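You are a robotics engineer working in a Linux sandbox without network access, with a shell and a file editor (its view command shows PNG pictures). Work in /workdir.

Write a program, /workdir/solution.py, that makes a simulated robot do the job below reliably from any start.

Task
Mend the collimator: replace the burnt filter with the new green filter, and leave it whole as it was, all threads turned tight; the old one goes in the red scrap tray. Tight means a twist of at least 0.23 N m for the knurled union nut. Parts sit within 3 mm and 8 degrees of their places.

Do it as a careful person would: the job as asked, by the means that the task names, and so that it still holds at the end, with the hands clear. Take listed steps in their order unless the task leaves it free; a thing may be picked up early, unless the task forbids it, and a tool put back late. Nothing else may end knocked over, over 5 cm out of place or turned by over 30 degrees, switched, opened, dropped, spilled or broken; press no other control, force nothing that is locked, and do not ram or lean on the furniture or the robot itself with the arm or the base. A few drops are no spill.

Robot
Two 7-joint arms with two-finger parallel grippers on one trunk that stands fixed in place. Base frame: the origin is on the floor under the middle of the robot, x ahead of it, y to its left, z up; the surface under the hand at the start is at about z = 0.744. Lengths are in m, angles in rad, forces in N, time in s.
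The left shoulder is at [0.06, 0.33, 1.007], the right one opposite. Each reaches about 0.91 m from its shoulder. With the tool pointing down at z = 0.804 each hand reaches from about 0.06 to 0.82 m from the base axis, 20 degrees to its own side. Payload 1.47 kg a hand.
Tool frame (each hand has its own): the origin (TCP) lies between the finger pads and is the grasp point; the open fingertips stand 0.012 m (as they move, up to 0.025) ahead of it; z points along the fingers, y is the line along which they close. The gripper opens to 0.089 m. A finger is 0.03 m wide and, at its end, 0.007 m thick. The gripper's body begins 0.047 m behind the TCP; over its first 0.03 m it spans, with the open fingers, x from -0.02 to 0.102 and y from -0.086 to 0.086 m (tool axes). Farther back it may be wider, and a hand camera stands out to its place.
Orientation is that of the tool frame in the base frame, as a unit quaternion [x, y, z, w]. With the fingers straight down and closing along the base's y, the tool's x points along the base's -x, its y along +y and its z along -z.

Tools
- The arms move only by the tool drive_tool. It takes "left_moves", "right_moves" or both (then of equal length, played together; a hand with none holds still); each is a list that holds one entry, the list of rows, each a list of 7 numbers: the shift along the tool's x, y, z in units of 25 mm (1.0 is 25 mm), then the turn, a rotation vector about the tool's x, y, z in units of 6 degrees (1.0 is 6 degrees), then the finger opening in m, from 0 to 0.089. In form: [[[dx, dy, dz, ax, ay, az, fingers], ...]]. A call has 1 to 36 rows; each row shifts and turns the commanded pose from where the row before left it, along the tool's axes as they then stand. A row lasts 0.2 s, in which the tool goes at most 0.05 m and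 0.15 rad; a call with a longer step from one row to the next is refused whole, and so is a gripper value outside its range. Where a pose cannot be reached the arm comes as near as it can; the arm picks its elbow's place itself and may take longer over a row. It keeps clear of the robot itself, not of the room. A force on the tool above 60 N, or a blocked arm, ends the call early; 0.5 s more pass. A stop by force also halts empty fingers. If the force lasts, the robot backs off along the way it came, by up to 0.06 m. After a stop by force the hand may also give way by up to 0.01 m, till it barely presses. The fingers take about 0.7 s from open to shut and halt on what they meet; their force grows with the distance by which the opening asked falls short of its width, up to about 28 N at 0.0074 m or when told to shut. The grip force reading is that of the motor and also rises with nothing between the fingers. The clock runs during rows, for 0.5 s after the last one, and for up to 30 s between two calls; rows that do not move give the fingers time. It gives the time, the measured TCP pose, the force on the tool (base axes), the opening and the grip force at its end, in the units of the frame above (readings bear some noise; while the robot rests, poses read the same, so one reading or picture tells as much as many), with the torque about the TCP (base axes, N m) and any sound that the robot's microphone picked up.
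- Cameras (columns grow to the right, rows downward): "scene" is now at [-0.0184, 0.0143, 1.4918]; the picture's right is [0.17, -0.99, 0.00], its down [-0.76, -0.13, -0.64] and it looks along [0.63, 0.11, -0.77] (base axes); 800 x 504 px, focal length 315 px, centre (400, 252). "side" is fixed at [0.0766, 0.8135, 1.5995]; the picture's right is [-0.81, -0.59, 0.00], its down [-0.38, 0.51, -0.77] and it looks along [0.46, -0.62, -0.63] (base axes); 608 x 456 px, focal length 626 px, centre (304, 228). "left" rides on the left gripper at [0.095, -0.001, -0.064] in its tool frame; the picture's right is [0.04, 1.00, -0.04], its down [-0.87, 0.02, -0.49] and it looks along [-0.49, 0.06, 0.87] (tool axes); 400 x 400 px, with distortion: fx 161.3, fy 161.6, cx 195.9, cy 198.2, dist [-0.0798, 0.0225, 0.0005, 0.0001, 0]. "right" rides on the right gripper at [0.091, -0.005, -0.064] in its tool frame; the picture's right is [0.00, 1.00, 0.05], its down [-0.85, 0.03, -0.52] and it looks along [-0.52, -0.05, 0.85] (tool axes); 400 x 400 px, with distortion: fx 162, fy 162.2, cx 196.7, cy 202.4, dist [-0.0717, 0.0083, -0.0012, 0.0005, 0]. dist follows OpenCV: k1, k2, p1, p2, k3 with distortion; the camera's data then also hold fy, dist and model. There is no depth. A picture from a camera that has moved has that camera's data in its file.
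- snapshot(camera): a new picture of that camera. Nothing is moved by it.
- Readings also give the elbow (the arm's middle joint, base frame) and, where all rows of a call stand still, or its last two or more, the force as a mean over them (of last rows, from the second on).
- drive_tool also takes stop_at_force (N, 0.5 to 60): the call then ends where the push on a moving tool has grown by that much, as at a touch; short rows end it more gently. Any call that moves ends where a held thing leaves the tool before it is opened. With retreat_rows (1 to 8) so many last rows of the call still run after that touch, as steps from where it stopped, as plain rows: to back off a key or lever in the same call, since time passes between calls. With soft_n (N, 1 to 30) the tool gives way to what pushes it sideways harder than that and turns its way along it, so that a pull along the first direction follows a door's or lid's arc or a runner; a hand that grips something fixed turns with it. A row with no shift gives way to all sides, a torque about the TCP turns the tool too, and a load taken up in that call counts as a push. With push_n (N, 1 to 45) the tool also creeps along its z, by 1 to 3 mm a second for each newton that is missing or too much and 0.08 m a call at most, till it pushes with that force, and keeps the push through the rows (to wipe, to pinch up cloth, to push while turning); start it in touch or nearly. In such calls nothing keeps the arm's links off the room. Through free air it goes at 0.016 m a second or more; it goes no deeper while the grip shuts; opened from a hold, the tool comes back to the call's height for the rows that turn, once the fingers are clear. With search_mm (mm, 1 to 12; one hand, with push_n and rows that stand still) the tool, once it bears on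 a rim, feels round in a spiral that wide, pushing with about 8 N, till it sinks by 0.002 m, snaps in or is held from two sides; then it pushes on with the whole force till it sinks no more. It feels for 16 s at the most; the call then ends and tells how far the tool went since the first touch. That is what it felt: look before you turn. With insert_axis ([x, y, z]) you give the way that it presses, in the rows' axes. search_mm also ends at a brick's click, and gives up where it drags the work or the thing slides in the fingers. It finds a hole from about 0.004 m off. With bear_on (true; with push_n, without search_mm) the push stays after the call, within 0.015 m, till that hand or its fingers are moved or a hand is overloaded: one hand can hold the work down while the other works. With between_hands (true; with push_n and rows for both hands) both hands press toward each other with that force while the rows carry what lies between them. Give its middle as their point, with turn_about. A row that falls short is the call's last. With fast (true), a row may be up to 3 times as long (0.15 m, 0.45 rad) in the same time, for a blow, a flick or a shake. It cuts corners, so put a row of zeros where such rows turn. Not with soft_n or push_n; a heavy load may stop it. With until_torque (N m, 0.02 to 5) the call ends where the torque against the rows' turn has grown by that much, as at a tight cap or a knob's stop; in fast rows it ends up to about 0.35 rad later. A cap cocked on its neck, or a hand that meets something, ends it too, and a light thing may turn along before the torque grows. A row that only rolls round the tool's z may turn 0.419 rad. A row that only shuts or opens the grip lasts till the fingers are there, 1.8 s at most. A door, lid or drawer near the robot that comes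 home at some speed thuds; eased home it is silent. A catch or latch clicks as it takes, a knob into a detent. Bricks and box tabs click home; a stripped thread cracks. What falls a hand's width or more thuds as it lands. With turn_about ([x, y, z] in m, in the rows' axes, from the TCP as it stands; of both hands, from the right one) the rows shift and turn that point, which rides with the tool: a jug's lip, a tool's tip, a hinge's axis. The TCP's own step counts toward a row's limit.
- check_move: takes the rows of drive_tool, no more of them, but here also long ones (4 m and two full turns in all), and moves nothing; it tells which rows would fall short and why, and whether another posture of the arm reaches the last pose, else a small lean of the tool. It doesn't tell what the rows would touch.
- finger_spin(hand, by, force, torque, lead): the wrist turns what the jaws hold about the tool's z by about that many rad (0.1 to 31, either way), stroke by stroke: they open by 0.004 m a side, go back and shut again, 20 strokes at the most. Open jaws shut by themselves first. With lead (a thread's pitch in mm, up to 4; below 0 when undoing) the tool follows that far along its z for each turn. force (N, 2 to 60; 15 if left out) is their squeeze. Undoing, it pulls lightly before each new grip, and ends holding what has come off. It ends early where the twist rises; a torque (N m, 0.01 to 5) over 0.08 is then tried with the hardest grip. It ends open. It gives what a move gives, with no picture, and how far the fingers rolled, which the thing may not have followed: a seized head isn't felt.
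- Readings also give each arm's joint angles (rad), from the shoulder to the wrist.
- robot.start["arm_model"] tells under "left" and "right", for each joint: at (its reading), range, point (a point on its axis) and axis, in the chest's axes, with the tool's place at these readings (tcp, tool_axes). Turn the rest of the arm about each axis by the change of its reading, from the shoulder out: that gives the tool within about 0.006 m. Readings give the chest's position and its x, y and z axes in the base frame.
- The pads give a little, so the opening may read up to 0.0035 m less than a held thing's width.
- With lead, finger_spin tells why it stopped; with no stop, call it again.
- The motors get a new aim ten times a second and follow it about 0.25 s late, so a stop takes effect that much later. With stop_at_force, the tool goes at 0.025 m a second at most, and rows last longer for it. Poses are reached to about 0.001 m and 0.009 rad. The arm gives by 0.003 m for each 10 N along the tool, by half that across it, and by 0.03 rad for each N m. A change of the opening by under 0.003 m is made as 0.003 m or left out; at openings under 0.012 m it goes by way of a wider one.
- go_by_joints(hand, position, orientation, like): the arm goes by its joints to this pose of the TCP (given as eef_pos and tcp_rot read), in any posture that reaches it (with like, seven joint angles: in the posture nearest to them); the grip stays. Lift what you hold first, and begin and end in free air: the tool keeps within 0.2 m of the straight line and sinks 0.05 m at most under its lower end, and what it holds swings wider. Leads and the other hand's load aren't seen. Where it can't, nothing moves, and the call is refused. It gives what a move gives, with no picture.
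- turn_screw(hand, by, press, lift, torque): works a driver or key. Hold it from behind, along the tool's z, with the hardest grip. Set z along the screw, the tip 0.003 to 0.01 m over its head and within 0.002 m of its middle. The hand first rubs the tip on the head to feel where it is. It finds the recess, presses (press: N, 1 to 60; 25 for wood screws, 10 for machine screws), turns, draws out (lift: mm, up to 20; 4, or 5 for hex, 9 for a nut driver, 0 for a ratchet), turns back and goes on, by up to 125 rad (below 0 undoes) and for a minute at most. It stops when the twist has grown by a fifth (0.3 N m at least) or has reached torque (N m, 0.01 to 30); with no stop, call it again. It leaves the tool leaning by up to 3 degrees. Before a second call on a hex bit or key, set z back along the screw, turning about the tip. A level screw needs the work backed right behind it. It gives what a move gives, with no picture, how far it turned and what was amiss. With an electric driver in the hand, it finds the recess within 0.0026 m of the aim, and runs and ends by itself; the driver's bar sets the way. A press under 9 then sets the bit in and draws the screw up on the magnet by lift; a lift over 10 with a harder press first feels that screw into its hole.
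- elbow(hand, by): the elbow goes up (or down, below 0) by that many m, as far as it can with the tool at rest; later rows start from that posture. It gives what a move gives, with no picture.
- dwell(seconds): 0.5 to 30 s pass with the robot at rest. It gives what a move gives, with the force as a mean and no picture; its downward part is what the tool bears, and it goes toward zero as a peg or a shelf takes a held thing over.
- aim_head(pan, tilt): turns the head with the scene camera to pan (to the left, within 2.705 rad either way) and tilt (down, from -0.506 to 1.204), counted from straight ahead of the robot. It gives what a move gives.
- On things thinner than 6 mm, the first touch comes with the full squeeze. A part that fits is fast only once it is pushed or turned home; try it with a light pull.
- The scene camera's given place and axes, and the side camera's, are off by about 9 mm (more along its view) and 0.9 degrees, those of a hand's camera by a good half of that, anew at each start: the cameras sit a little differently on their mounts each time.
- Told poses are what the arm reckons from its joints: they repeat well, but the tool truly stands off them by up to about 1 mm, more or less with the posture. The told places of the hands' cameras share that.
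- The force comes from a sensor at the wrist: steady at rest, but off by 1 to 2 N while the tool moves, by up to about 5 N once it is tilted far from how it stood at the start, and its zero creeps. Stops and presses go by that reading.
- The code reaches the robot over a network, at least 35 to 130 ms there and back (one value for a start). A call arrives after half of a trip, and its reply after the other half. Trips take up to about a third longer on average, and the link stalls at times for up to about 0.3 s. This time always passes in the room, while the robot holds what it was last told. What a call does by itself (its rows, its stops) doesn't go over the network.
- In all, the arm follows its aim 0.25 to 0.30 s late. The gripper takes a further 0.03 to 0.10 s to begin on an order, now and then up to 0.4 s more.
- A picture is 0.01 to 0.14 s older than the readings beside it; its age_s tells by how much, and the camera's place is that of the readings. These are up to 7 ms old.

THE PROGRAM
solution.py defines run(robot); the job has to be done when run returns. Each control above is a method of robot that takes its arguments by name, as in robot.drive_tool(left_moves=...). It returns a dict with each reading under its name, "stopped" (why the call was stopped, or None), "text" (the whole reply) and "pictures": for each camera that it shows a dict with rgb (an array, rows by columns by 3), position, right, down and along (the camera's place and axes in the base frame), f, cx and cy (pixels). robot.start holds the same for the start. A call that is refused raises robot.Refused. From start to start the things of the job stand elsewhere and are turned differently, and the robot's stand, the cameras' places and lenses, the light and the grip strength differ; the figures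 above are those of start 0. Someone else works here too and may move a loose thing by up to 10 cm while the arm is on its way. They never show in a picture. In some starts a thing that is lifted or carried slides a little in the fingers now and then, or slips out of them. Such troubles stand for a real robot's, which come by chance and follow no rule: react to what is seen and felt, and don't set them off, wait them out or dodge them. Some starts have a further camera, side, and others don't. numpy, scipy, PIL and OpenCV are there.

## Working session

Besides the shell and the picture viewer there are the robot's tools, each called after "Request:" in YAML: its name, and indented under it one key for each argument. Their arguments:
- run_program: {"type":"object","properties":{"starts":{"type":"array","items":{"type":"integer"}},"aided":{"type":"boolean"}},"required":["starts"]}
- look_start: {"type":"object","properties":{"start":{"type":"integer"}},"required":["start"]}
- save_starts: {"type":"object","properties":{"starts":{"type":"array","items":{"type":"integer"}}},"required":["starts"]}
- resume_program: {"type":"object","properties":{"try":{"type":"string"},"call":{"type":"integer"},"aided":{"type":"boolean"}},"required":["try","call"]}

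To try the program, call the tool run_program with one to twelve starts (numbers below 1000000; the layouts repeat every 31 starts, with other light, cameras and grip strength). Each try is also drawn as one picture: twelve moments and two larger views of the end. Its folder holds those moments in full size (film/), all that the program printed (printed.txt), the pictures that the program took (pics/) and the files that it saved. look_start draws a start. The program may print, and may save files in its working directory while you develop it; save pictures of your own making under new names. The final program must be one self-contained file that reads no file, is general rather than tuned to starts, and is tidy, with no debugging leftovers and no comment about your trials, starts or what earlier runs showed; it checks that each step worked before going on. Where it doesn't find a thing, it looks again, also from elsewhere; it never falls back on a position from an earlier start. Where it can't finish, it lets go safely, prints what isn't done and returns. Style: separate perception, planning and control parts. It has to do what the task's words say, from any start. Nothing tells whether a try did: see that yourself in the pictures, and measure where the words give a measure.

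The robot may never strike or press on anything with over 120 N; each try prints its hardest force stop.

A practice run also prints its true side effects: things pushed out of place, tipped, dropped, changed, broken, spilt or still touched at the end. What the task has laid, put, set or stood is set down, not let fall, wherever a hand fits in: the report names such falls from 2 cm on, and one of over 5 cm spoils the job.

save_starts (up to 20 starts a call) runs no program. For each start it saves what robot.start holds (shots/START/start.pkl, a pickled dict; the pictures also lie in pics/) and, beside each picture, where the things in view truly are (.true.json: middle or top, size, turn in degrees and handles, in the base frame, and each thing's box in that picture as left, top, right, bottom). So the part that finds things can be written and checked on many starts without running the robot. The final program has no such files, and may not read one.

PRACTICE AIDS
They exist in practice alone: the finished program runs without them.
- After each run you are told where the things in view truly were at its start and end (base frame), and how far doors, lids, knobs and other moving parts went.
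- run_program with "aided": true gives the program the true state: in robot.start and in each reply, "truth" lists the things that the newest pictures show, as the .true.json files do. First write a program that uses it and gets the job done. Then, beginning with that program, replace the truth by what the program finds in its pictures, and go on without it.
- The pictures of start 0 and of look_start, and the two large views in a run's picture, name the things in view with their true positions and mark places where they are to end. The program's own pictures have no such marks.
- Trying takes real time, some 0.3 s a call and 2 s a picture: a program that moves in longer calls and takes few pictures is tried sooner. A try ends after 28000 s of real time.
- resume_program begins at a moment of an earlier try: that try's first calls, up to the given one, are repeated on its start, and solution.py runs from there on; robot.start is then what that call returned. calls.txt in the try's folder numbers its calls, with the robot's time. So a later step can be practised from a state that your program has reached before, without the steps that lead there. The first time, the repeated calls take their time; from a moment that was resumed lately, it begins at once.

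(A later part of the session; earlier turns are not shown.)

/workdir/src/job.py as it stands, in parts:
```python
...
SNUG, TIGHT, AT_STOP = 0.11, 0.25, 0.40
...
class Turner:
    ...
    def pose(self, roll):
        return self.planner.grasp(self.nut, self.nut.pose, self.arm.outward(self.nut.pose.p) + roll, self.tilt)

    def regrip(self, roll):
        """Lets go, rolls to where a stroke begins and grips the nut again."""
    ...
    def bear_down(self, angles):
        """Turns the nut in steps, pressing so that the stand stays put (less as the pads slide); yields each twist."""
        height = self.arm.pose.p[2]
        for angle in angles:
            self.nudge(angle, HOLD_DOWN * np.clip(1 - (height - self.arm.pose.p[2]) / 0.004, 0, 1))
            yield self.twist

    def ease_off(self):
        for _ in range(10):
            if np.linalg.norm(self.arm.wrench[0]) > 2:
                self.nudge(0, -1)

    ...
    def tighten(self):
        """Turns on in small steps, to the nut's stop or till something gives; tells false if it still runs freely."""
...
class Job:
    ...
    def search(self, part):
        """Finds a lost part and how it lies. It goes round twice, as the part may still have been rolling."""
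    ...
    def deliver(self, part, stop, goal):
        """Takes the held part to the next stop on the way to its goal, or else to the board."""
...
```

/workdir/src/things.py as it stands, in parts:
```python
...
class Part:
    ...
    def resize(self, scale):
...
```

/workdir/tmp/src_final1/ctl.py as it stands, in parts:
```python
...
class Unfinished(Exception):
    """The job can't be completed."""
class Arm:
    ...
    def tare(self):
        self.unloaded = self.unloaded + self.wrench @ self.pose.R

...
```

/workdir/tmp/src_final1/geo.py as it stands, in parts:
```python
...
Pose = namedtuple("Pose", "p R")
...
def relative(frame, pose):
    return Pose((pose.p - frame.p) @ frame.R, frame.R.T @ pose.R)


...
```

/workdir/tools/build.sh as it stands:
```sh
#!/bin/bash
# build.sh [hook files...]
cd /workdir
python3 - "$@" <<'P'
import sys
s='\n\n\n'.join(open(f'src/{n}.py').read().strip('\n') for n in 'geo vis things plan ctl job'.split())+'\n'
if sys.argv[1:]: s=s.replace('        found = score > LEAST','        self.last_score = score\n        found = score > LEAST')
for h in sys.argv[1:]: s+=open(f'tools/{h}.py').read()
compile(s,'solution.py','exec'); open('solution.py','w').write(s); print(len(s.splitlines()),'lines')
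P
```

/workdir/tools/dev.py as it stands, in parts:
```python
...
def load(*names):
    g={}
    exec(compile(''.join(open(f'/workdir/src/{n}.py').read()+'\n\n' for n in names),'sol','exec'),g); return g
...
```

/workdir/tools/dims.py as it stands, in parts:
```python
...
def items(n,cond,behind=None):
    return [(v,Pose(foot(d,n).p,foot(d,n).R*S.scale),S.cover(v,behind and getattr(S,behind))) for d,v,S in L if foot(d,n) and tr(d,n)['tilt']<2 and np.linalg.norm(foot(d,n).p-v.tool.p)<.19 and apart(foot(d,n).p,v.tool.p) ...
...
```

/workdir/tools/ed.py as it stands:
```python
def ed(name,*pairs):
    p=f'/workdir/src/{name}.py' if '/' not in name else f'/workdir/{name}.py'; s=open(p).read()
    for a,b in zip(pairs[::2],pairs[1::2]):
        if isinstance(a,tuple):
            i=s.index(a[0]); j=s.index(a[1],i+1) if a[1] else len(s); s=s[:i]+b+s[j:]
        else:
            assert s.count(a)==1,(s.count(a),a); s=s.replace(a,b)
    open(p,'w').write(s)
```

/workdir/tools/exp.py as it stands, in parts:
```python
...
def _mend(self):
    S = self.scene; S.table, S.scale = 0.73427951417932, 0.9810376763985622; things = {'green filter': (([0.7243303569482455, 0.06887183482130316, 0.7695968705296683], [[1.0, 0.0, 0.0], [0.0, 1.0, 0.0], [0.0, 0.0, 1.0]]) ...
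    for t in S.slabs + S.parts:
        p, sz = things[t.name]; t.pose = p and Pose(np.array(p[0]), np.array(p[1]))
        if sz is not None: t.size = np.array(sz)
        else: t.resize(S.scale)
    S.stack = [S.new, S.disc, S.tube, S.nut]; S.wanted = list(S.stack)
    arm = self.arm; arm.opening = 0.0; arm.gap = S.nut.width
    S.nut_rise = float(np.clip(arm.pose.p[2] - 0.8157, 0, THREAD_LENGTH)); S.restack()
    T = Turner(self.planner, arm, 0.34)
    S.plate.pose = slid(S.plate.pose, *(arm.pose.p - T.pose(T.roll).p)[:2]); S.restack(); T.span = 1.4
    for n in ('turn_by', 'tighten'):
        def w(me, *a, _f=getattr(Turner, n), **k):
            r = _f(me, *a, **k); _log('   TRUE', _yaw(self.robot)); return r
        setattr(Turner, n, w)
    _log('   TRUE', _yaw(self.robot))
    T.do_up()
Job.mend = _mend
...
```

```bash
cd /workdir && cat > tools/tseq.py <<'P'
import glob,re,sys,numpy as np
n=0
for f in sorted(sum([glob.glob(f'/workdir/runs/{p}*/log.txt') for p in sys.argv[1:]],[])):
    L=[l for l in open(f).read().split('\n') if l.startswith('D')]; seq=[]; z0=None; T0=0
    for l in L+['Dx p [0 0 0] roll 0 tilt 0 F [0 0 0] Tz 0']:
        m=re.search(r' p \[(.*?)\].*roll (\S+) tilt (\S+) F \[(.*?)\] Tz (\S+)',l); z=float(m[1].split()[2])
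        if ' regrip<' in l: T0=float(m[5])
        if 'bear_down<tighten' in l or 'bear_down<strain' in l: seq.append((z0-z,float(m[4].split()[2]),float(m[5])-T0,float(m[2]),float(m[3])))
        else:
            if seq:
                n+=1; a=np.array(seq)
                if 0.09<a[:,2].max()<=0.40:
                    print(f.split('/')[-2],'roll %.1f tilt %.2f'%tuple(a[0,3:])); print('  dz',' '.join('%3.0f'%(10*x) for x in a[:,0])); print('  F ',' '.join('%3.0f'%x for x in a[:,1])); print('  T ',' '.join('%3.0f'%(100*x) for x in a[:,2]))
            seq=[]; z0=z
print(n,'tightens')
P
python3 tools/tseq.py 019 02 031
```

```text
021_start117 roll -1.3 tilt -0.00
  dz   1   1   3  18  21  22  22  23  23  27  30  32  32  33  34  33  33  33
  F    5   8  14  14  12  11  10   9  10   8   7   6   6   5   6   4   4   4
  T   17  20  21  20  22  23  24  24  23  30  29  30  26  22  31  30  28  32
021_start119 roll -1.4 tilt 0.00
  dz   0   0  11  14  16  16  19  21  22  22  27  30  32  33  36  38  38
  F    6  11  14  13  12  12  12  11   9  10  10   8   6   4   5   3   2
  T   16  17  16  21  23  25  24  28  32  33  30  34  33  29  27  20  20
021_start123 roll 0.9 tilt -0.00
  dz   0   0   0   4   4   4   4   5
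  F    7  10  15  18  19  18  18  18
  T   18  18  19  20  21  22  22  40
024_start125 roll -0.5 tilt -0.00
  dz   0   0   1   7   7   8   9  11  12  13  14  16  22  26  26  29
  F    5   9  14  16  15  16  15  15  15  14  13  13  12   9   8   8
  T   17  17  19  18  24  26  27  28  28  27  28  32  38  36  36  37
024_start128 roll 2.2 tilt -0.00
  dz   0   0   1   2   2   3   4   8  10
  F    7  12  16  16  18  17  18  18  16
  T   16  16  17  21  22  21  22  22  40
024_start130 roll 0.8 tilt -0.00
  dz   0   0  15  22  27  29  29  31  31  31  32  32  32  33  34  38  39  40
  F    6  10  13  11  10   6   7   6   7   6   4   6   4   6   4   3   3   2
  T   16  17  12  16  16  21  21  21  20  24  25  23  25  28  36  33  35  38
024_start131 roll -1.0 tilt -0.00
  dz   1   5  18  28  31  35
  F    6  10  11  11   7   6
  T   14  11   0  -4   2   3
026_start156 roll -0.3 tilt 0.00
  dz   0   0   4  10  12  12  17  23  27  30  32  31  32  34  39  37  38  38
  F    6   9  14  16  12  14  12  12  10   7   7   3   4   4   4   2   2   2
  T   16  17  16  12  18  18  32  33  37  38  37  35  31  27  16  13  14  35
026_start157 roll 1.8 tilt 0.16
  dz   0   0   2  12  12  13  13  14  14  14  16
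  F    7  10  14  15  14  15  14  14  14  14  14
  T   18  19  22  20  20  22  23  24  24  24  40
026_start160 roll -0.7 tilt 0.17
  dz   0   0   4   5   8  10  11  13  15  17  19  19  23  24  23  24  24  24  24
  F    6   8  13  15  16  15  15  15  13  13  13  12  10   9  10  10   9   8   9
  T   14  16  13  15  18  20  21  19  19  13  15  20  26  32  33  33  33  31  33
026_start161 roll 0.4 tilt -0.00
  dz   1   1   3  12  14  15  15  17  17  23  27  28  32  33  38  39  37
  F    4   7  12  14  12  12  12  12  11  10   9   6   6   5   3   2   2
  T   19  21  20  14  25  26  26  26  26  20  37  36  29  26  31  22  18
028_start201 roll 0.6 tilt 0.34
  dz   1   2   3   8   8   8  11  13  18  23  26  27  29  31  34  36
  F    6  11  14  16  15  15  16  15  12  12  11   8   8   7   5   4
  T   23  24  23  28  27  26  35  34  32  31  30  34  24  24  18   9
028_start203 roll -0.6 tilt 0.17
  dz   0   0   2   5  15  20  28  31  32  33  35  36  37  37  38  38  38  38  38  36
  F    6   9  14  14  16  13  11   8   8   6   6   5   4   4   3   4   3   4   2   2
  T   11  12  12  30  18  29  29  24  28  25  23  21  17   9  10  29  30  30  26  24
028_start205 roll 1.0 tilt 0.34
  dz   0   2   2   2   2   4  12  14  15  16  16  16  16  17  17  17  18
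  F    5   9  12  15  16  18  17  15  14  13  12  12  12  12  12  12  11
  T   24  22  23  22  24  26  32  29  29  30  27  29  26  26  23  21  23
029_start205 roll -0.6 tilt 0.33
  dz   0   1   2   3   3   3   3   4   5   6   6   8   9   9  10  10  10
  F    5   8  12  16  16  17  18  16  19  17  17  17  17  17  16  15  14
  T    7  18  10  19  20  20  18  32  31  33  34  31  29  31  32  28  28
031_start156 roll -0.4 tilt -0.00
  dz   0   0   1   2  11  12  19  27  27  29  32  34  35  36  36  37  39  39  36
  F    6  11  14  15  16  14  13  12   7   7   7   6   3   2   3   3   2   1   0
  T   14  16  17  16  17  20  34  33  33  33  30  28  22  19  15  12  26  35  37
031_start160 roll 1.1 tilt 0.34
  dz   0   1   3   9  19  24  24  25  26  27  27  27  27  27  27  26
  F    4   6  10  12  12   9   9   9   8   6   6   6   6   6   4   6
  T   19  26  32  24  21  23  34  32  28  28  30  26  25  27  27  25
031_start205 roll -0.3 tilt 0.34
  dz  -2   0   3   6  15  20  21  21  21  21  21  23  23  22  23  23  23  23  23  26  26  26  23  22
  F    6   9  12  15  15  12  11  11  10  10  10  11  10   8   9   9   9   9   9   9   8   8   9   7
  T    3  15  15   9  10   8  16  21  23  22  21  24  26  23  24  22  20  20  20  24  16  19  18  18
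59 tightens
```

```bash
cd /workdir && PYTHONPATH=tools python3 - <<'P'
from ed import ed
ed('job', "np.clip(1 - (height - self.arm.pose.p[2]) / 0.004, 0, 1)", "np.interp(height - self.arm.pose.p[2], (0.0022, 0.0045), (1, 0))",
("    def tighten(self):", "\n\n\n# ====="), '''    def tighten(self):
        """Turns on in small steps, with fresh grips, till the nut is tight; tells false if it still runs freely.

        It is tight at its stop, or when it has borne the full twist over many steps while the pads or the stand slip.
        """
        twists = []
        for attempt in range(4):
            spent = self.roll < 0.6 - self.span
            if attempt or spent:
                self.regrip(self.span if spent else self.roll)
            for count, twist in enumerate(self.bear_down([0] * 2 + [-0.03] * 14)):
                twists.append(twist)
                tight = twist > AT_STOP or sum(borne > TIGHT for borne in twists) >= 8 - attempt
                if tight or count > 5 and max(twists[-4:]) < 0.07:
                    break
            self.ease_off()
            if tight or max(twists[-4:]) < SNUG:
                return tight
        raise Unfinished("something slips before the union nut is tight")''')
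P
sed 's/    T.do_up()/    T.tighten(); arm.release(); arm.go(within_reach(arm, raised(arm.aim, 0.09)))/' tools/exp.py > tools/exp2.py; tools/build.sh hook exp2; awk 'length>120' src/*.py
```

```text
1950 lines
```

Request:
resume_program:
  try: "031_start205"
  call: 318
  aided: true

```text
start 205: the program ran to its end; ended at 597 s after 41 calls; force stops 0; side effects: none; picture: runs/032_start205/film.png
truly, at the start (base frame, m): collimator service stand middle [0.724, 0.068, 0.754], turned -92.0 degrees; green filter middle [0.521, 0.166, 0.75], turned -109.0 degrees; brass collimator tube middle [0.724, 0.068, 0.822], turned -92.0 degrees; knurled union nut middle [0.724, 0.068, 0.787], turned -92.0 degrees; red scrap tray top [0.584, -0.126, 0.738], turned 106.0 degrees; service board middle [0.569, 0.229, 0.738], turned -83.0 degrees; crystallising dish middle [0.474, 0.036, 0.749], turned -86.0 degrees; reagent jar middle [0.436, -0.363, 0.789], turned 49.0 degrees; red scrap tray middle [0.584, -0.126, 0.748], turned -74.0 degrees
truly, at the end (base frame, m): collimator service stand middle [0.723, 0.069, 0.754], turned -107.0 degrees; green filter middle [0.723, 0.069, 0.777], turned 166.0 degrees; brass collimator tube middle [0.724, 0.068, 0.822], turned -105.0 degrees; knurled union nut middle [0.723, 0.069, 0.787], turned -176.0 degrees; burnt filter middle [0.584, -0.124, 0.746], turned -8.0 degrees; red scrap tray top [0.584, -0.126, 0.738], turned 106.0 degrees; collimator leaflet middle [0.916, 0.047, 0.867], turned -92.0 degrees; service board middle [0.569, 0.229, 0.738], turned -83.0 degrees; red scrap tray middle [0.584, -0.126, 0.748], turned -74.0 degrees; crystallising dish middle [0.474, 0.036, 0.749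], turned -86.0 degrees; reagent jar middle [0.436, -0.363, 0.789], turned 49.0 degrees; lint-free cloth middle [0.654, -0.475, 0.845], its own corners [[0.749, -0.539, 0.845], [0.719, -0.385, 0.846], [0.564, -0.412, 0.847], [0.594, -0.567, 0.846]], 100% lying open; laundry basket middle [0.794, 0.453, 0.782], turned 180.0 degrees; blue lab t-shirt middle [0.817, 0.461, 0.782], its own corners (two of the hem, then the upper outer ends) [[0.809, 0.555, 0.742], [0.836, 0.451, 0.74], [0.688, 0.542, 0.751], [0.877, 0.531, 0.74]], the middle of its top edge [0.784, 0.351, 0.743], 12% lying open
```

```bash
cd /workdir; sed -E 's/ q \[[^]]*\]//; s/ er \[[^]]*\]//; s/ e \[[^]]*\]//; s/<tighten<w//; s/<bear_down//' runs/032_start205/log.txt | cut -c1-120
```

```text
   TRUE stand -92.0 [722.  71. 754.] n nut -154.0 [722.  71. 787.]
D1 t562 l nudge n1 p [719.   72.3 815.1] roll -0.23 tilt 0.34 F [-3.2  0.1  5.6] Tz -0.08 w 42.8  
D2 t563 l nudge n1 p [718.9  72.3 815. ] roll -0.23 tilt 0.35 F [-2.9 -0.2  8.4] Tz -0.06 w 42.8  
D3 t564 l nudge n1 p [720.1  72.3 814.8] roll -0.26 tilt 0.35 F [-1.5  0.3 12.1] Tz 0.13 w 42.8  
D4 t565 l nudge n1 p [720.3  72.5 814.3] roll -0.29 tilt 0.36 F [-3.1  1.3 15. ] Tz 0.10 w 42.8  
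D5 t565 l nudge n1 p [720.8  72.7 813.3] roll -0.34 tilt 0.36 F [-2.2  0.5 16.5] Tz 0.03 w 42.5  
D6 t566 l nudge n1 p [720.5  72.7 812.6] roll -0.37 tilt 0.36 F [-1.2  0.  16.5] Tz 0.02 w 42.5  
D7 t567 l nudge n1 p [720.7  72.7 811.6] roll -0.41 tilt 0.36 F [-0.8  1.  15.5] Tz -0.06 w 42.5  
D8 t568 l nudge n1 p [720.4  72.9 811.5] roll -0.44 tilt 0.36 F [ 1.1 -0.9 11.5] Tz 0.18 w 42.1  
D9 t569 l nudge n1 p [720.2  73.2 811.5] roll -0.48 tilt 0.36 F [ 2.4 -0.3 10.5] Tz 0.22 w 42.1  
D10 t570 l nudge n1 p [720.1  73.3 811.4] roll -0.51 tilt 0.36 F [ 0.8 -0.3  9.6] Tz 0.20 w 42.1  
D11 t570 l nudge n1 p [719.9  73.8 811.4] roll -0.55 tilt 0.36 F [ 1.4 -0.4  7.4] Tz 0.18 w 42.1  
D12 t571 l nudge n1 p [720.   73.8 811.4] roll -0.58 tilt 0.36 F [0.3 0.3 8. ] Tz 0.18 w 42.1  
D13 t572 l nudge n1 p [720.2  74.3 811.6] roll -0.61 tilt 0.36 F [ 0.2 -0.4  8.5] Tz 0.20 w 42.1  
D14 t573 l nudge n1 p [720.5  74.6 811.6] roll -0.64 tilt 0.35 F [0.  1.2 8.5] Tz 0.23 w 42.1  
D15 t574 l nudge n1 p [720.6  74.4 811.5] roll -0.68 tilt 0.35 F [0.6 0.4 8.8] Tz 0.24 w 42.1  
D16 t574 l nudge n1 p [720.7  74.5 811.5] roll -0.71 tilt 0.35 F [1.  0.4 7.5] Tz 0.20 w 42.1  
D17 t575 l nudge<ease_off n1 p [720.3  74.7 811.6] roll -0.72 tilt 0.35 F [ 3.1 -0.7  3.7] Tz 0.05 w 42.1  
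D18 t576 l nudge<ease_off n1 p [720.3  74.7 811.6] roll -0.72 tilt 0.35 F [0.2 1.  2.9] Tz 0.03 w 42.1  
D19 t577 l nudge<ease_off n1 p [720.1  74.7 811.6] roll -0.72 tilt 0.35 F [3.  0.2 0.6] Tz 0.02 w 42.1  
D20 t578 l nudge<ease_off n1 p [720.1  74.7 811.6] roll -0.72 tilt 0.35 F [3.1 0.2 0.4] Tz 0.02 w 42.1  
D21 t579 l nudge<ease_off n1 p [720.1  74.7 811.6] roll -0.72 tilt 0.35 F [1.  0.6 0.2] Tz -0.01 w 42.1  
D22 t581 l jaws<release<regrip n1 p [720.5  74.  812.8] roll -0.71 tilt 0.34 F [ 0.8  0.6 -0.1] Tz -0.07 w 56.5  
D23 t582 l regrip n1 p [718.2  73.4 814.7] roll -0.71 tilt 0.34 F [0.4 0.7 0.4] Tz -0.06 w 56.5  
D24 t584 l jaws<grip<regrip n1 p [718.6  74.5 814.9] roll -0.70 tilt 0.34 F [2.9 1.7 0.3] Tz -0.08 w 42.1  
D25 t584 l nudge n1 p [718.7  74.4 814.9] roll -0.70 tilt 0.34 F [-1.9  3.2  5.7] Tz -0.07 w 42.1  
D26 t585 l nudge n1 p [718.7  74.4 814.9] roll -0.70 tilt 0.34 F [-2.6  2.9 10. ] Tz -0.05 w 42.1  
D27 t586 l nudge n1 p [720.2  73.7 814.9] roll -0.74 tilt 0.35 F [-0.6  1.1 11.5] Tz 0.14 w 42.1  
D28 t587 l nudge n1 p [720.8  73.3 814.9] roll -0.78 tilt 0.35 F [-1.7  1.4 16. ] Tz 0.26 w 42.1  
D29 t588 l nudge n1 p [721.6  73.2 814.8] roll -0.82 tilt 0.36 F [-0.5  0.7 17.6] Tz 0.32 w 42.1  
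D30 t589 l nudge n1 p [721.9  73.1 814.7] roll -0.85 tilt 0.36 F [-0.6  1.5 18.7] Tz 0.33 w 42.1  
D31 t590 l nudge n1 p [721.9  73.2 814.7] roll -0.88 tilt 0.36 F [-0.2  0.9 19.2] Tz 0.36 w 42.1  
D32 t590 l nudge<ease_off n1 p [721.7  73.2 814.7] roll -0.89 tilt 0.36 F [ 3.4 -0.1 13.8] Tz 0.20 w 42.1  
D33 t591 l nudge<ease_off n1 p [721.5  73.3 814.7] roll -0.89 tilt 0.36 F [ 4.  -0.2  9.7] Tz 0.10 w 42.1  
D34 t592 l nudge<ease_off n1 p [721.5  73.2 814.8] roll -0.88 tilt 0.36 F [3.5 0.6 6.5] Tz 0.06 w 42.1  
D35 t593 l nudge<ease_off n1 p [721.2  73.3 814.7] roll -0.88 tilt 0.35 F [2.2 0.7 4. ] Tz 0.01 w 42.1  
D36 t594 l nudge<ease_off n1 p [720.9  73.3 814.7] roll -0.88 tilt 0.35 F [2.5 0.2 2.8] Tz -0.01 w 42.1  
D37 t594 l nudge<ease_off n1 p [720.   73.2 814.7] roll -0.88 tilt 0.34 F [1.7 0.  1.7] Tz -0.03 w 42.1  
   TRUE stand -107.0 [723.  69. 754.] n nut -176.0 [723.  69. 787.]
D38 t596 l jaws<release n1 p [719.   74.7 813.6] roll -0.87 tilt 0.34 F [0.5 0.5 0.3] Tz -0.04 w 60.5  
D39 t597 l go n4 p [719.5  74.1 903.8] roll -0.79 tilt 0.34 F [0.5 0.2 0. ] Tz -0.04 w 60.5  
END real 1030
```

```bash
cd /workdir && sed -n 133,138p runs/027_start205/calls.txt; python3 - <<'P'
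import pickle,glob
for f in sorted(glob.glob('runs/028_start205/v*.pkl')):
    d=pickle.load(open(f,'rb'))
    if d['state']['load']=='collimator tube': break
print(f,d['who'],d['tcp']); st=d['state']
things={n:(p and (p[0].tolist(),p[1].tolist()),None if s is None else s.tolist()) for n,(p,s) in st['things'].items()}
open('tools/exp3.py','w').write(f'''

def _mend(self):
    S = self.scene; S.table, S.scale = {float(st['table'])}, {float(st['scale'])}; things = {things!r}
    for t in S.slabs + S.parts:
        p, sz = things[t.name]; t.pose = p and Pose(np.array(p[0]), np.array(p[1]))
        if sz is not None: t.size = np.array(sz)
        else: t.resize(S.scale)
    S.stack = [S.old, S.disc]; S.strangers = np.array({st['strangers'].round(3).tolist()})
    arm = self.arm; arm.opening = 0.0; arm.gap = S.tube.width; arm.mount = np.array({d['mount'].tolist()}); arm.tare()
    arm.load, arm.held = S.tube, relative(Pose(np.array({d['tcp'].tolist()}), np.array({d['R'].tolist()})), S.tube.pose)
    self.deliver(S.tube, S.board, S.board)
Job.mend = _mend
''')
P
tools/build.sh hook exp3
```

```text
133 235.1 s snapshot
134 236.7 s drive_tool
135 241.9 s drive_tool
136 242.0 s snapshot
137 243.9 s drive_tool
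138 245.2 s drive_tool
runs/028_start205/v021.pkl bring_over [0.496  0.2688 0.8282]
1939 lines
```

Request:
resume_program:
  try: "027_start205"
  call: 135
  aided: true

```text
start 205: the program ran to its end; ended at 264 s after 17 calls; force stops 0; side effects: none; picture: runs/033_start205/film.png
truly, at the start (base frame, m): collimator service stand middle [0.724, 0.068, 0.754], turned -92.0 degrees; green filter middle [0.521, 0.166, 0.75], turned -109.0 degrees; brass collimator tube middle [0.724, 0.068, 0.822], turned -92.0 degrees; knurled union nut middle [0.724, 0.068, 0.787], turned -92.0 degrees; red scrap tray top [0.584, -0.126, 0.738], turned 106.0 degrees; service board middle [0.569, 0.229, 0.738], turned -83.0 degrees; crystallising dish middle [0.474, 0.036, 0.749], turned -86.0 degrees; reagent jar middle [0.436, -0.363, 0.789], turned 49.0 degrees; red scrap tray middle [0.584, -0.126, 0.748], turned -74.0 degrees
truly, at the end (base frame, m): collimator service stand middle [0.724, 0.068, 0.754], turned -91.0 degrees; green filter middle [0.521, 0.166, 0.75], turned -109.0 degrees; blue pinhole disc middle [0.723, 0.069, 0.79], turned -106.0 degrees; brass collimator tube middle [0.536, 0.28, 0.772], turned 29.0 degrees; knurled union nut middle [0.621, 0.215, 0.765], turned 110.0 degrees; red scrap tray top [0.584, -0.126, 0.738], turned 106.0 degrees; reagent jar middle [0.436, -0.363, 0.789], turned 49.0 degrees; lint-free cloth middle [0.654, -0.475, 0.845], its own corners [[0.749, -0.539, 0.845], [0.719, -0.385, 0.846], [0.564, -0.412, 0.847], [0.594, -0.567, 0.846]], 100% lying open; service board middle [0.569, 0.229, 0.738], turned -83.0 degrees
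Stopped: something is in the way of the collimator tube. Not done: put the burnt filter in the tray; fit the green filter; put the collimator together and tighten its nut.
```

```bash
cd /workdir; sed -E 's/ q \[[^]]*\]//; s/ er \[[^]]*\]//' runs/033_start205/log.txt | cut -c1-170; tools/build.sh; md5sum solution.py
```

```text
> deliver collimator tube / service board / service board
D1 t243 l go<travel<bring_over n2 p [497.5 268.4 827.2] e [0.9 0.2 0.1] roll 1.20 tilt 0.35 F [ 0.1  0.5 -0.9] Tz -0.03 w 12.2  
V1 call2 bring_over
  S track service board True share 1.00 moved [-0.4 -0.   0. ] err [-1.   0.1  0.3] yaw -83.0
D3 t245 l feel<touch_down<set_down n9 p [497.1 268.8 808. ] e [ 1.2  0.7 12.9] roll 1.29 tilt 0.35 F [0.7 0.4 0. ] Tz -0.01 w 12.2 stopped in row 8 (left hand): the force
D4 t246 l feel<touch_down<set_down n31 p [496.7 268.8 808. ] e [ 0.1  0.6 30.9] roll 1.29 tilt 0.35 F [0.7 0.5 0.2] Tz -0.01 w 12.2 stopped in row 4 (left hand): the forc
D5 t248 l feel<touch_down<set_down n31 p [496.7 268.8 808. ] e [ 0.1  0.6 30.9] roll 1.29 tilt 0.35 F [0.8 0.4 0. ] Tz 0.00 w 12.2 stopped in row 4 (left hand): the force
V2 call6 has_landed<set_down
  S follow collimator tube False share 0.55 moved [0. 0. 0.] err [-1.4 -1.3 19.5] lean 0/10
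! deliver: Mishap('something is in the way of the collimator tube')
> back_off 
D7 t250 l feel<back_off<leave n8 p [496.2 267.8 844.5] e [-0.5 -1.   0.2] roll 1.13 tilt 0.35 F [ 0.   0.4 -0.7] Tz -0.02 w 12.2  
> deliver collimator tube / service board / service stand
D8 t252 l go<travel<bring_over<back_off<leave n5 p [526.2 271.2 827.2] e [-0.4 -0.7  0.1] roll 1.18 tilt 0.34 F [ 0.3  0.9 -0.8] Tz -0.04 w 12.2  
V3 call9 bring_over<back_off<leave
  S track service board True share 0.98 moved [ 0.1 -0.2  0. ] err [-0.9 -0.1  0.3] yaw -83.0
D10 t254 l feel<touch_down<set_down<back_off<leave n9 p [527.5 272.  808. ] e [ 0.6 -0.4 12.9] roll 1.25 tilt 0.35 F [0.2 0.4 0.2] Tz 0.00 w 12.2 stopped in row 8 (left h
D11 t255 l feel<touch_down<set_down<back_off<leave n31 p [527.1 271.9 808.1] e [ 0.5 -0.1 31. ] roll 1.25 tilt 0.34 F [0.4 0.2 0.5] Tz -0.01 w 12.2 stopped in row 4 (left
D12 t257 l feel<touch_down<set_down<back_off<leave n31 p [527.1 271.9 808. ] e [ 0.5 -0.1 30.9] roll 1.25 tilt 0.35 F [0.3 0.4 0.7] Tz -0.02 w 12.2 stopped in row 4 (left
V4 call13 has_landed<set_down<back_off<leave
  S follow collimator tube False share 0.54 moved [0. 0. 0.] err [-1.1 -1.2 19.5] lean 0/9
D14 t258 l jaws<release<set_down<back_off<leave n1 p [527.1 272.  808. ] e [-0.   0.1  0.1] roll 1.25 tilt 0.35 F [0.  0.4 0.3] Tz -0.03 w 29.5  
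D15 t259 l go<set_down<back_off<leave n3 p [526.5 271.1 847.8] e [-0.6 -0.9 -0. ] roll 1.10 tilt 0.34 F [ 0.5  0.4 -0.3] Tz -0.01 w 29.5  
D16 t262 l go<rest<leave n8 p [ 527.2  271.2 1080.5] e [ 0.3 -0.5  0.5] roll 0.77 tilt 0.34 F [ 0.4  0.6 -0.2] Tz -0.03 w 29.5  
J17 left [ 0.8 -0.8 -0.6  2.2 -0.4  1.7 -0.7] None
END real 380
1867 lines
2e1d298dac9cbeae3c4e6e01c3ae7938  solution.py
```

```bash
cd /workdir && grep -n -i "truth\|open(\|pickle\|last_score\|imwrite\|print(\|_log" solution.py; awk 'length>120' solution.py; cp solution.py tmp/final_candidate_2.py; rm -rf tmp/src_final2; cp -r src tmp/src_final2; md5sum solution.py
```

```text
1833:                print(f"Trying again: {mishap}.")
1866:        print(f"Stopped: {trouble}. Not done: {'; '.join(job.left_to_do())}.")
2e1d298dac9cbeae3c4e6e01c3ae7938  solution.py
```

Request:
run_program:
  starts: [212,213,214,215,216,217,218,219,220,221,222,223]
  aided: false

```text
start 212: the program ran to its end; ended at 490 s after 280 calls; force stops 0; side effects: none; picture: runs/034_start212/film.png
truly, at the start (base frame, m): collimator service stand middle [0.628, 0.042, 0.754], turned -114.0 degrees; green filter middle [0.586, 0.143, 0.749], turned -32.0 degrees; brass collimator tube middle [0.628, 0.042, 0.823], turned -114.0 degrees; knurled union nut middle [0.628, 0.042, 0.788], turned -114.0 degrees; red scrap tray top [0.633, -0.154, 0.739], turned 62.0 degrees; conical flask middle [0.545, 0.461, 0.807], turned 141.0 degrees; service board middle [0.609, 0.208, 0.738], turned -105.0 degrees; crystallising dish middle [0.517, -0.069, 0.751], turned -84.0 degrees; red scrap tray middle [0.633, -0.154, 0.749], turned -118.0 degrees
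truly, at the end (base frame, m): collimator service stand middle [0.628, 0.043, 0.754], turned -115.0 degrees; green filter middle [0.628, 0.043, 0.777], turned -111.0 degrees; blue pinhole disc middle [0.628, 0.043, 0.789], turned 143.0 degrees; brass collimator tube middle [0.629, 0.043, 0.823], turned -121.0 degrees; knurled union nut middle [0.628, 0.043, 0.788], turned -79.0 degrees; burnt filter middle [0.635, -0.151, 0.746], turned -96.0 degrees; red scrap tray top [0.633, -0.154, 0.739], turned 62.0 degrees; conical flask middle [0.545, 0.461, 0.807], turned 141.0 degrees; lint-free cloth middle [0.683, -0.503, 0.845], its own corners [[0.778, -0.567, 0.845], [0.747, -0.413, 0.846], [0.593, -0.441, 0.847], [0.623, -0.595, 0.846]], 100% lying open

start 213: the program ran to its end; ended at 548 s after 316 calls; force stops 0; side effects: none; picture: runs/034_start213/film.png
truly, at the start (base frame, m): collimator service stand middle [0.705, 0.019, 0.751], turned -65.0 degrees; green filter middle [0.647, 0.168, 0.747], turned 103.0 degrees; brass collimator tube middle [0.705, 0.019, 0.823], turned -65.0 degrees; knurled union nut middle [0.705, 0.019, 0.786], turned -65.0 degrees; red scrap tray top [0.664, -0.218, 0.735], turned 99.0 degrees; service board middle [0.607, 0.178, 0.735], turned -88.0 degrees; crystallising dish middle [0.455, -0.109, 0.747], turned -105.0 degrees; long-stemmed green ball middle [0.562, -0.06, 0.784], turned 20.0 degrees; lab beaker middle [0.433, 0.38, 0.779], turned 12.0 degrees; bench cleaner spray middle [0.46, -0.404, 0.866], turned -16.0 degrees; laundry basket middle [0.756, 0.418, 0.774], turned -174.0 degrees; blue lab t-shirt middle [0.777, 0.429, 0.779], its own corners (two of the hem, then the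 upper outer ends) [[0.758, 0.521, 0.739], [0.798, 0.42, 0.737], [0.64, 0.494, 0.747], [0.829, 0.504, 0.736]], the middle of its top edge [0.757, 0.315, 0.74], 12% lying open; red scrap tray middle [0.664, -0.218, 0.745], turned -81.0 degrees; collimator leaflet middle [0.913, 0.031, 0.864], turned -80.0 degrees
truly, at the end (base frame, m): collimator service stand middle [0.703, 0.02, 0.751], turned -66.0 degrees; green filter middle [0.704, 0.021, 0.776], turned 58.0 degrees; blue pinhole disc middle [0.703, 0.021, 0.788], turned -66.0 degrees; brass collimator tube middle [0.704, 0.02, 0.823], turned -65.0 degrees; knurled union nut middle [0.703, 0.02, 0.786], turned -125.0 degrees; burnt filter middle [0.664, -0.216, 0.743], turned -169.0 degrees; red scrap tray top [0.664, -0.218, 0.735], turned 99.0 degrees; bench cleaner spray middle [0.46, -0.404, 0.866], turned -16.0 degrees; lab beaker middle [0.433, 0.38, 0.779], turned 12.0 degrees

start 214: the program ran to its end; ended at 466 s after 255 calls; force stops 0; side effects: none; picture: runs/034_start214/film.png
truly, at the start (base frame, m): collimator service stand middle [0.683, 0.042, 0.759], turned -116.0 degrees; green filter middle [0.635, 0.214, 0.756], turned 114.0 degrees; brass collimator tube middle [0.683, 0.042, 0.83], turned -116.0 degrees; knurled union nut middle [0.683, 0.042, 0.794], turned -116.0 degrees; red scrap tray top [0.681, -0.185, 0.744], turned 72.0 degrees; bench cleaner spray middle [0.474, -0.387, 0.874], turned -167.0 degrees; red scrap tray middle [0.681, -0.185, 0.754], turned -108.0 degrees; lint-free cloth middle [0.689, -0.507, 0.85], its own corners [[0.777, -0.581, 0.85], [0.762, -0.424, 0.851], [0.606, -0.436, 0.852], [0.62, -0.593, 0.851]], 100%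 lying open; crystallising dish middle [0.482, 0.019, 0.754], turned -93.0 degrees; collimator leaflet middle [0.919, -0.089, 0.872], turned -85.0 degrees; sponge middle [0.881, -0.529, 0.866]
truly, at the end (base frame, m): collimator service stand middle [0.683, 0.042, 0.759], turned -116.0 degrees; green filter middle [0.683, 0.042, 0.783], turned -21.0 degrees; blue pinhole disc middle [0.684, 0.042, 0.795], turned -47.0 degrees; brass collimator tube middle [0.684, 0.042, 0.83], turned -115.0 degrees; knurled union nut middle [0.683, 0.042, 0.794], turned -147.0 degrees; burnt filter middle [0.685, -0.185, 0.751], turned 175.0 degrees; red scrap tray top [0.681, -0.185, 0.744], turned 72.0 degrees; bench cleaner spray middle [0.474, -0.387, 0.874], turned -167.0 degrees; lint-free cloth middle [0.689, -0.507, 0.85], its own corners [[0.777, -0.581, 0.85], [0.762, -0.424, 0.851], [0.606, -0.436, 0.852], [0.62, -0.593, 0.851]], 100% lying open

start 215: the program ran to its end; ended at 463 s after 268 calls; force stops 0; side effects: none; picture: runs/034_start215/film.png
truly, at the start (base frame, m): collimator service stand middle [0.56, 0.018, 0.767], turned -99.0 degrees; green filter middle [0.617, 0.159, 0.763], turned -106.0 degrees; brass collimator tube middle [0.56, 0.018, 0.836], turned -99.0 degrees; knurled union nut middle [0.56, 0.018, 0.8], turned -99.0 degrees; red scrap tray top [0.625, -0.19, 0.752], turned 101.0 degrees; reagent jar middle [0.425, -0.372, 0.799], turned 86.0 degrees; service board middle [0.573, 0.192, 0.751], turned -83.0 degrees; crystallising dish middle [0.386, -0.028, 0.762], turned -52.0 degrees; long-stemmed green ball middle [0.474, 0.422, 0.799], turned -64.0 degrees; red scrap tray middle [0.625, -0.19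, 0.762], turned -79.0 degrees; lint-free cloth middle [0.627, -0.509, 0.858], its own corners [[0.721, -0.575, 0.858], [0.693, -0.42, 0.859], [0.538, -0.445, 0.86], [0.565, -0.599, 0.859]], 100% lying open
truly, at the end (base frame, m): collimator service stand middle [0.559, 0.018, 0.767], turned -100.0 degrees; green filter middle [0.559, 0.018, 0.79], turned -97.0 degrees; blue pinhole disc middle [0.559, 0.018, 0.802], turned -81.0 degrees; brass collimator tube middle [0.559, 0.018, 0.836], turned -67.0 degrees; knurled union nut middle [0.559, 0.018, 0.8], turned -59.0 degrees; burnt filter middle [0.627, -0.191, 0.759], turned -137.0 degrees; red scrap tray top [0.625, -0.19, 0.752], turned 101.0 degrees; reagent jar middle [0.425, -0.372, 0.799], turned 86.0 degrees; long-stemmed green ball middle [0.474, 0.422, 0.799], turned -64.0 degrees; lint-free cloth middle [0.627, -0.509, 0.858], its own corners [[0.721, -0.575, 0.858], [0.693, -0.42, 0.859], [0.538, -0.445, 0.86], [0.565, -0.599, 0.859]], 100% lying open

start 216: the program ran to its end; ended at 414 s after 247 calls; force stops 0; side effects: none; picture: runs/034_start216/film.png
truly, at the start (base frame, m): collimator service stand middle [0.592, 0.026, 0.757], turned -65.0 degrees; green filter middle [0.614, 0.178, 0.753], turned 52.0 degrees; brass collimator tube middle [0.592, 0.026, 0.827], turned -65.0 degrees; knurled union nut middle [0.592, 0.026, 0.791], turned -65.0 degrees; red scrap tray top [0.565, -0.144, 0.741], turned 107.0 degrees; red scrap tray middle [0.565, -0.144, 0.751], turned -73.0 degrees; crystallising dish middle [0.44, -0.066, 0.753], turned -115.0 degrees; service board middle [0.554, 0.183, 0.741], turned -74.0 degrees; lint-free cloth middle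 [0.652, -0.506, 0.848], its own corners [[0.75, -0.566, 0.848], [0.712, -0.413, 0.849], [0.559, -0.448, 0.85], [0.597, -0.6, 0.849]], 100% lying open
truly, at the end (base frame, m): collimator service stand middle [0.591, 0.027, 0.757], turned -66.0 degrees; green filter middle [0.591, 0.026, 0.781], turned 89.0 degrees; blue pinhole disc middle [0.591, 0.026, 0.793], turned 122.0 degrees; brass collimator tube middle [0.592, 0.026, 0.827], turned -66.0 degrees; knurled union nut middle [0.591, 0.027, 0.791], turned -172.0 degrees; burnt filter middle [0.565, -0.14, 0.749], turned -112.0 degrees; red scrap tray top [0.565, -0.144, 0.741], turned 107.0 degrees; lint-free cloth middle [0.652, -0.506, 0.848], its own corners [[0.75, -0.566, 0.848], [0.712, -0.413, 0.849], [0.559, -0.448, 0.85], [0.597, -0.6, 0.849]], 100% lying open

start 217: the program ran to its end; ended at 590 s after 349 calls; force stops 0; side effects: none; picture: runs/034_start217/film.png
truly, at the start (base frame, m): collimator service stand middle [0.588, 0.057, 0.764], turned -86.0 degrees; green filter middle [0.467, 0.213, 0.756], turned 177.0 degrees; brass collimator tube middle [0.588, 0.057, 0.836], turned -86.0 degrees; knurled union nut middle [0.588, 0.057, 0.799], turned -86.0 degrees; red scrap tray top [0.6, -0.116, 0.749], turned 94.0 degrees; crystallising dish middle [0.372, 0.02, 0.759], turned -90.0 degrees; service board middle [0.56, 0.219, 0.748], turned -84.0 degrees; long-stemmed green ball middle [0.485, -0.276, 0.796], turned -27.0 degrees; reagent jar middle [0.481, 0.448, 0.799], turned 121.0 degrees; red scrap tray middle [0.6, -0.116, 0.759], turned -86.0 degrees
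truly, at the end (base frame, m): collimator service stand middle [0.586, 0.059, 0.764], turned -86.0 degrees; green filter middle [0.587, 0.059, 0.789], turned 118.0 degrees; blue pinhole disc middle [0.587, 0.058, 0.801], turned -151.0 degrees; brass collimator tube middle [0.587, 0.058, 0.836], turned -108.0 degrees; knurled union nut middle [0.586, 0.059, 0.799], turned -75.0 degrees; burnt filter middle [0.6, -0.115, 0.756], turned -115.0 degrees; red scrap tray top [0.6, -0.116, 0.749], turned 94.0 degrees; reagent jar middle [0.481, 0.448, 0.799], turned 121.0 degrees; long-stemmed green ball middle [0.485, -0.276, 0.796], turned -27.0 degrees; lint-free cloth middle [0.633, -0.496, 0.855], its own corners [[0.729, -0.558, 0.855], [0.695, -0.404, 0.856], [0.541, -0.436, 0.857], [0.575, -0.589, 0.856]], 100% lying open; service board middle [0.56, 0.22, 0.748], turned -84.0 degrees
Trying again: the green filter doesn't go into its seat.
Trying again: the green filter slipped out.

start 218: the program ran to its end; ended at 418 s after 244 calls; force stops 0; side effects: none; picture: runs/034_start218/film.png
truly, at the start (base frame, m): collimator service stand middle [0.621, -0.035, 0.75], turned -85.0 degrees; green filter middle [0.657, 0.172, 0.746], turned 171.0 degrees; brass collimator tube middle [0.621, -0.035, 0.821], turned -85.0 degrees; knurled union nut middle [0.621, -0.035, 0.785], turned -85.0 degrees; red scrap tray top [0.596, -0.192, 0.735], turned 85.0 degrees; conical flask middle [0.429, -0.403, 0.803], turned 92.0 degrees; crystallising dish middle [0.413, -0.069, 0.747], turned -127.0 degrees; red scrap tray middle [0.596, -0.192, 0.746], turned -95.0 degrees; service board middle [0.595, 0.205, 0.735], turned -90.0 degrees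; lint-free cloth middle [0.675, -0.52, 0.842], its own corners [[0.774, -0.579, 0.842], [0.734, -0.426, 0.843], [0.581, -0.463, 0.844], [0.621, -0.616, 0.842]], 100% lying open
truly, at the end (base frame, m): collimator service stand middle [0.62, -0.034, 0.75], turned -85.0 degrees; green filter middle [0.62, -0.034, 0.774], turned -171.0 degrees; blue pinhole disc middle [0.62, -0.034, 0.786], turned -84.0 degrees; brass collimator tube middle [0.62, -0.034, 0.821], turned -86.0 degrees; knurled union nut middle [0.62, -0.034, 0.785], turned 26.0 degrees; burnt filter middle [0.597, -0.19, 0.743], turned -144.0 degrees; red scrap tray top [0.596, -0.192, 0.735], turned 85.0 degrees; conical flask middle [0.429, -0.403, 0.803], turned 92.0 degrees; lint-free cloth middle [0.675, -0.52, 0.842], its own corners [[0.774, -0.579, 0.842], [0.734, -0.426, 0.843], [0.581, -0.463, 0.844], [0.621, -0.616, 0.842]], 100% lying open

start 219: the program ran to its end; ended at 506 s after 281 calls; force stops 0; side effects: none; picture: runs/034_start219/film.png
truly, at the start (base frame, m): collimator service stand middle [0.691, 0.054, 0.754], turned -91.0 degrees; green filter middle [0.547, 0.199, 0.749], turned -9.0 degrees; brass collimator tube middle [0.691, 0.054, 0.827], turned -91.0 degrees; knurled union nut middle [0.691, 0.054, 0.789], turned -91.0 degrees; red scrap tray top [0.652, -0.162, 0.738], turned 63.0 degrees; service board middle [0.603, 0.225, 0.738], turned -97.0 degrees; crystallising dish middle [0.473, -0.04, 0.748], turned -128.0 degrees; solvent bottle middle [0.496, 0.468, 0.839], turned 123.0 degrees; red scrap tray middle [0.652, -0.162, 0.747], turned -117.0 degrees
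truly, at the end (base frame, m): collimator service stand middle [0.691, 0.054, 0.754], turned -91.0 degrees; green filter middle [0.691, 0.055, 0.779], turned -62.0 degrees; blue pinhole disc middle [0.691, 0.055, 0.791], turned -96.0 degrees; brass collimator tube middle [0.691, 0.055, 0.827], turned -114.0 degrees; knurled union nut middle [0.691, 0.054, 0.79], turned -151.0 degrees; burnt filter middle [0.653, -0.161, 0.746], turned -40.0 degrees; red scrap tray top [0.652, -0.162, 0.738], turned 63.0 degrees; solvent bottle middle [0.496, 0.468, 0.839], turned 123.0 degrees; lint-free cloth middle [0.698, -0.479, 0.845], its own corners [[0.795, -0.54, 0.845], [0.759, -0.387, 0.846], [0.605, -0.42, 0.847], [0.641, -0.573, 0.846]], 100% lying open

start 220: the program ran to its end; ended at 643 s after 369 calls; force stops 0; side effects: none; picture: runs/034_start220/film.png
truly, at the start (base frame, m): collimator service stand middle [0.674, 0.009, 0.762], turned -76.0 degrees; green filter middle [0.631, 0.156, 0.757], turned -62.0 degrees; brass collimator tube middle [0.674, 0.009, 0.834], turned -76.0 degrees; knurled union nut middle [0.674, 0.009, 0.797], turned -76.0 degrees; red scrap tray top [0.701, -0.156, 0.746], turned 129.0 degrees; solvent bottle middle [0.528, 0.418, 0.847], turned -24.0 degrees; crystallising dish middle [0.474, -0.05, 0.758], turned -127.0 degrees; service board middle [0.652, 0.17, 0.746], turned -86.0 degrees; red scrap tray middle [0.701, -0.156, 0.757], turned -51.0 degrees
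truly, at the end (base frame, m): collimator service stand middle [0.674, 0.009, 0.762], turned -76.0 degrees; green filter middle [0.674, 0.009, 0.786], turned -107.0 degrees; blue pinhole disc middle [0.673, 0.008, 0.799], turned -128.0 degrees; brass collimator tube middle [0.673, 0.008, 0.834], turned -59.0 degrees; knurled union nut middle [0.674, 0.009, 0.797], turned 154.0 degrees; burnt filter middle [0.702, -0.156, 0.754], turned -159.0 degrees; red scrap tray top [0.702, -0.156, 0.746], turned 129.0 degrees; solvent bottle middle [0.528, 0.418, 0.847], turned -24.0 degrees
Trying again: the union nut slipped out.

start 221: the program ran to its end; ended at 457 s after 270 calls; force stops 0; side effects: none; picture: runs/034_start221/film.png
truly, at the start (base frame, m): collimator service stand middle [0.581, -0.046, 0.762], turned -139.0 degrees; green filter middle [0.573, 0.18, 0.757], turned -90.0 degrees; brass collimator tube middle [0.581, -0.046, 0.834], turned -139.0 degrees; knurled union nut middle [0.581, -0.046, 0.797], turned -139.0 degrees; red scrap tray top [0.585, -0.212, 0.746], turned 98.0 degrees; red scrap tray middle [0.585, -0.212, 0.756], turned -82.0 degrees; collimator leaflet middle [0.813, -0.109, 0.875], turned -91.0 degrees; service board middle [0.547, 0.148, 0.746], turned -81.0 degrees; lint-free cloth middle [0.609, -0.562, 0.853], its own corners [[0.704, -0.626, 0.853], [0.673, -0.472, 0.854], [0.519, -0.5, 0.855], [0.55, -0.654, 0.853]], 100% lying open; crystallising dish middle [0.401, -0.044, 0.757], turned -155.0 degrees; sponge middle [0.803, -0.563, 0.868]
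truly, at the end (base frame, m): collimator service stand middle [0.579, -0.049, 0.762], turned -138.0 degrees; green filter middle [0.58, -0.048, 0.787], turned -108.0 degrees; brass collimator tube middle [0.58, -0.048, 0.834], turned -138.0 degrees; knurled union nut middle [0.579, -0.049, 0.797], turned 179.0 degrees; burnt filter middle [0.585, -0.2, 0.754], turned -85.0 degrees; red scrap tray top [0.585, -0.212, 0.746], turned 98.0 degrees; lint-free cloth middle [0.609, -0.562, 0.853], its own corners [[0.704, -0.626, 0.853], [0.673, -0.472, 0.854], [0.519, -0.5, 0.855], [0.55, -0.654, 0.853]], 100% lying open

start 222: the program ran to its end; ended at 571 s after 332 calls; force stops 0; side effects: none; picture: runs/034_start222/film.png
truly, at the start (base frame, m): collimator service stand middle [0.701, -0.071, 0.761], turned -103.0 degrees; green filter middle [0.724, 0.031, 0.753], turned 3.0 degrees; brass collimator tube middle [0.701, -0.071, 0.828], turned -103.0 degrees; knurled union nut middle [0.701, -0.071, 0.794], turned -103.0 degrees; red scrap tray top [0.637, -0.266, 0.746], turned 130.0 degrees; solvent bottle middle [0.446, -0.452, 0.847], turned 55.0 degrees; red scrap tray middle [0.637, -0.266, 0.756], turned -50.0 degrees; crystallising dish middle [0.528, -0.078, 0.758], turned -125.0 degrees; lint-free cloth middle [0.654, -0.589, 0.853], its own corners [[0.745, -0.659, 0.853], [0.724, -0.503, 0.854], [0.568, -0.521, 0.855], [0.589, -0.677, 0.854]], 100% lying open; service board middle [0.688, 0.114, 0.746], turned -91.0 degrees
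truly, at the end (base frame, m): collimator service stand middle [0.698, -0.07, 0.761], turned -104.0 degrees; green filter middle [0.698, -0.07, 0.784], turned 103.0 degrees; blue pinhole disc middle [0.698, -0.071, 0.795], turned 178.0 degrees; brass collimator tube middle [0.698, -0.07, 0.828], turned -140.0 degrees; knurled union nut middle [0.698, -0.07, 0.794], turned 156.0 degrees; burnt filter middle [0.64, -0.263, 0.753], turned -171.0 degrees; red scrap tray top [0.637, -0.266, 0.746], turned 130.0 degrees; solvent bottle middle [0.446, -0.452, 0.847], turned 55.0 degrees; lint-free cloth middle [0.654, -0.589, 0.853], its own corners [[0.745, -0.659, 0.853], [0.724, -0.503, 0.854], [0.568, -0.521, 0.855], [0.589, -0.677, 0.854]], 100% lying open

start 223: the program ran to its end; ended at 407 s after 238 calls; force stops 0; side effects: none; picture: runs/034_start223/film.png
truly, at the start (base frame, m): collimator service stand middle [0.651, 0.048, 0.768], turned -111.0 degrees; green filter middle [0.614, 0.208, 0.764], turned -34.0 degrees; brass collimator tube middle [0.651, 0.048, 0.839], turned -111.0 degrees; knurled union nut middle [0.651, 0.048, 0.803], turned -111.0 degrees; red scrap tray top [0.639, -0.138, 0.752], turned 54.0 degrees; crystallising dish middle [0.497, -0.012, 0.763], turned -64.0 degrees; red scrap tray middle [0.639, -0.138, 0.763], turned -126.0 degrees; conical flask middle [0.499, -0.351, 0.821], turned 102.0 degrees; bench cleaner spray middle [0.528, 0.428, 0.883], turned 99.0 degrees; service board middle [0.67, 0.215, 0.752], turned -103.0 degrees
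truly, at the end (base frame, m): collimator service stand middle [0.648, 0.047, 0.768], turned -112.0 degrees; green filter middle [0.648, 0.047, 0.792], turned -13.0 degrees; blue pinhole disc middle [0.649, 0.047, 0.804], turned -112.0 degrees; brass collimator tube middle [0.649, 0.047, 0.839], turned -111.0 degrees; knurled union nut middle [0.648, 0.047, 0.803], turned 108.0 degrees; burnt filter middle [0.635, -0.134, 0.76], turned -124.0 degrees; red scrap tray top [0.64, -0.138, 0.752], turned 54.0 degrees; bench cleaner spray middle [0.528, 0.428, 0.883], turned 99.0 degrees; conical flask middle [0.499, -0.351, 0.821], turned 102.0 degrees; lint-free cloth middle [0.712, -0.503, 0.859], its own corners [[0.806, -0.568, 0.859], [0.777, -0.414, 0.86], [0.622, -0.44, 0.861], [0.651, -0.595, 0.859]], 100% lying open; long-stemmed green ball middle [0.651, 0.481, 0.804], turned 90.0 degrees
```

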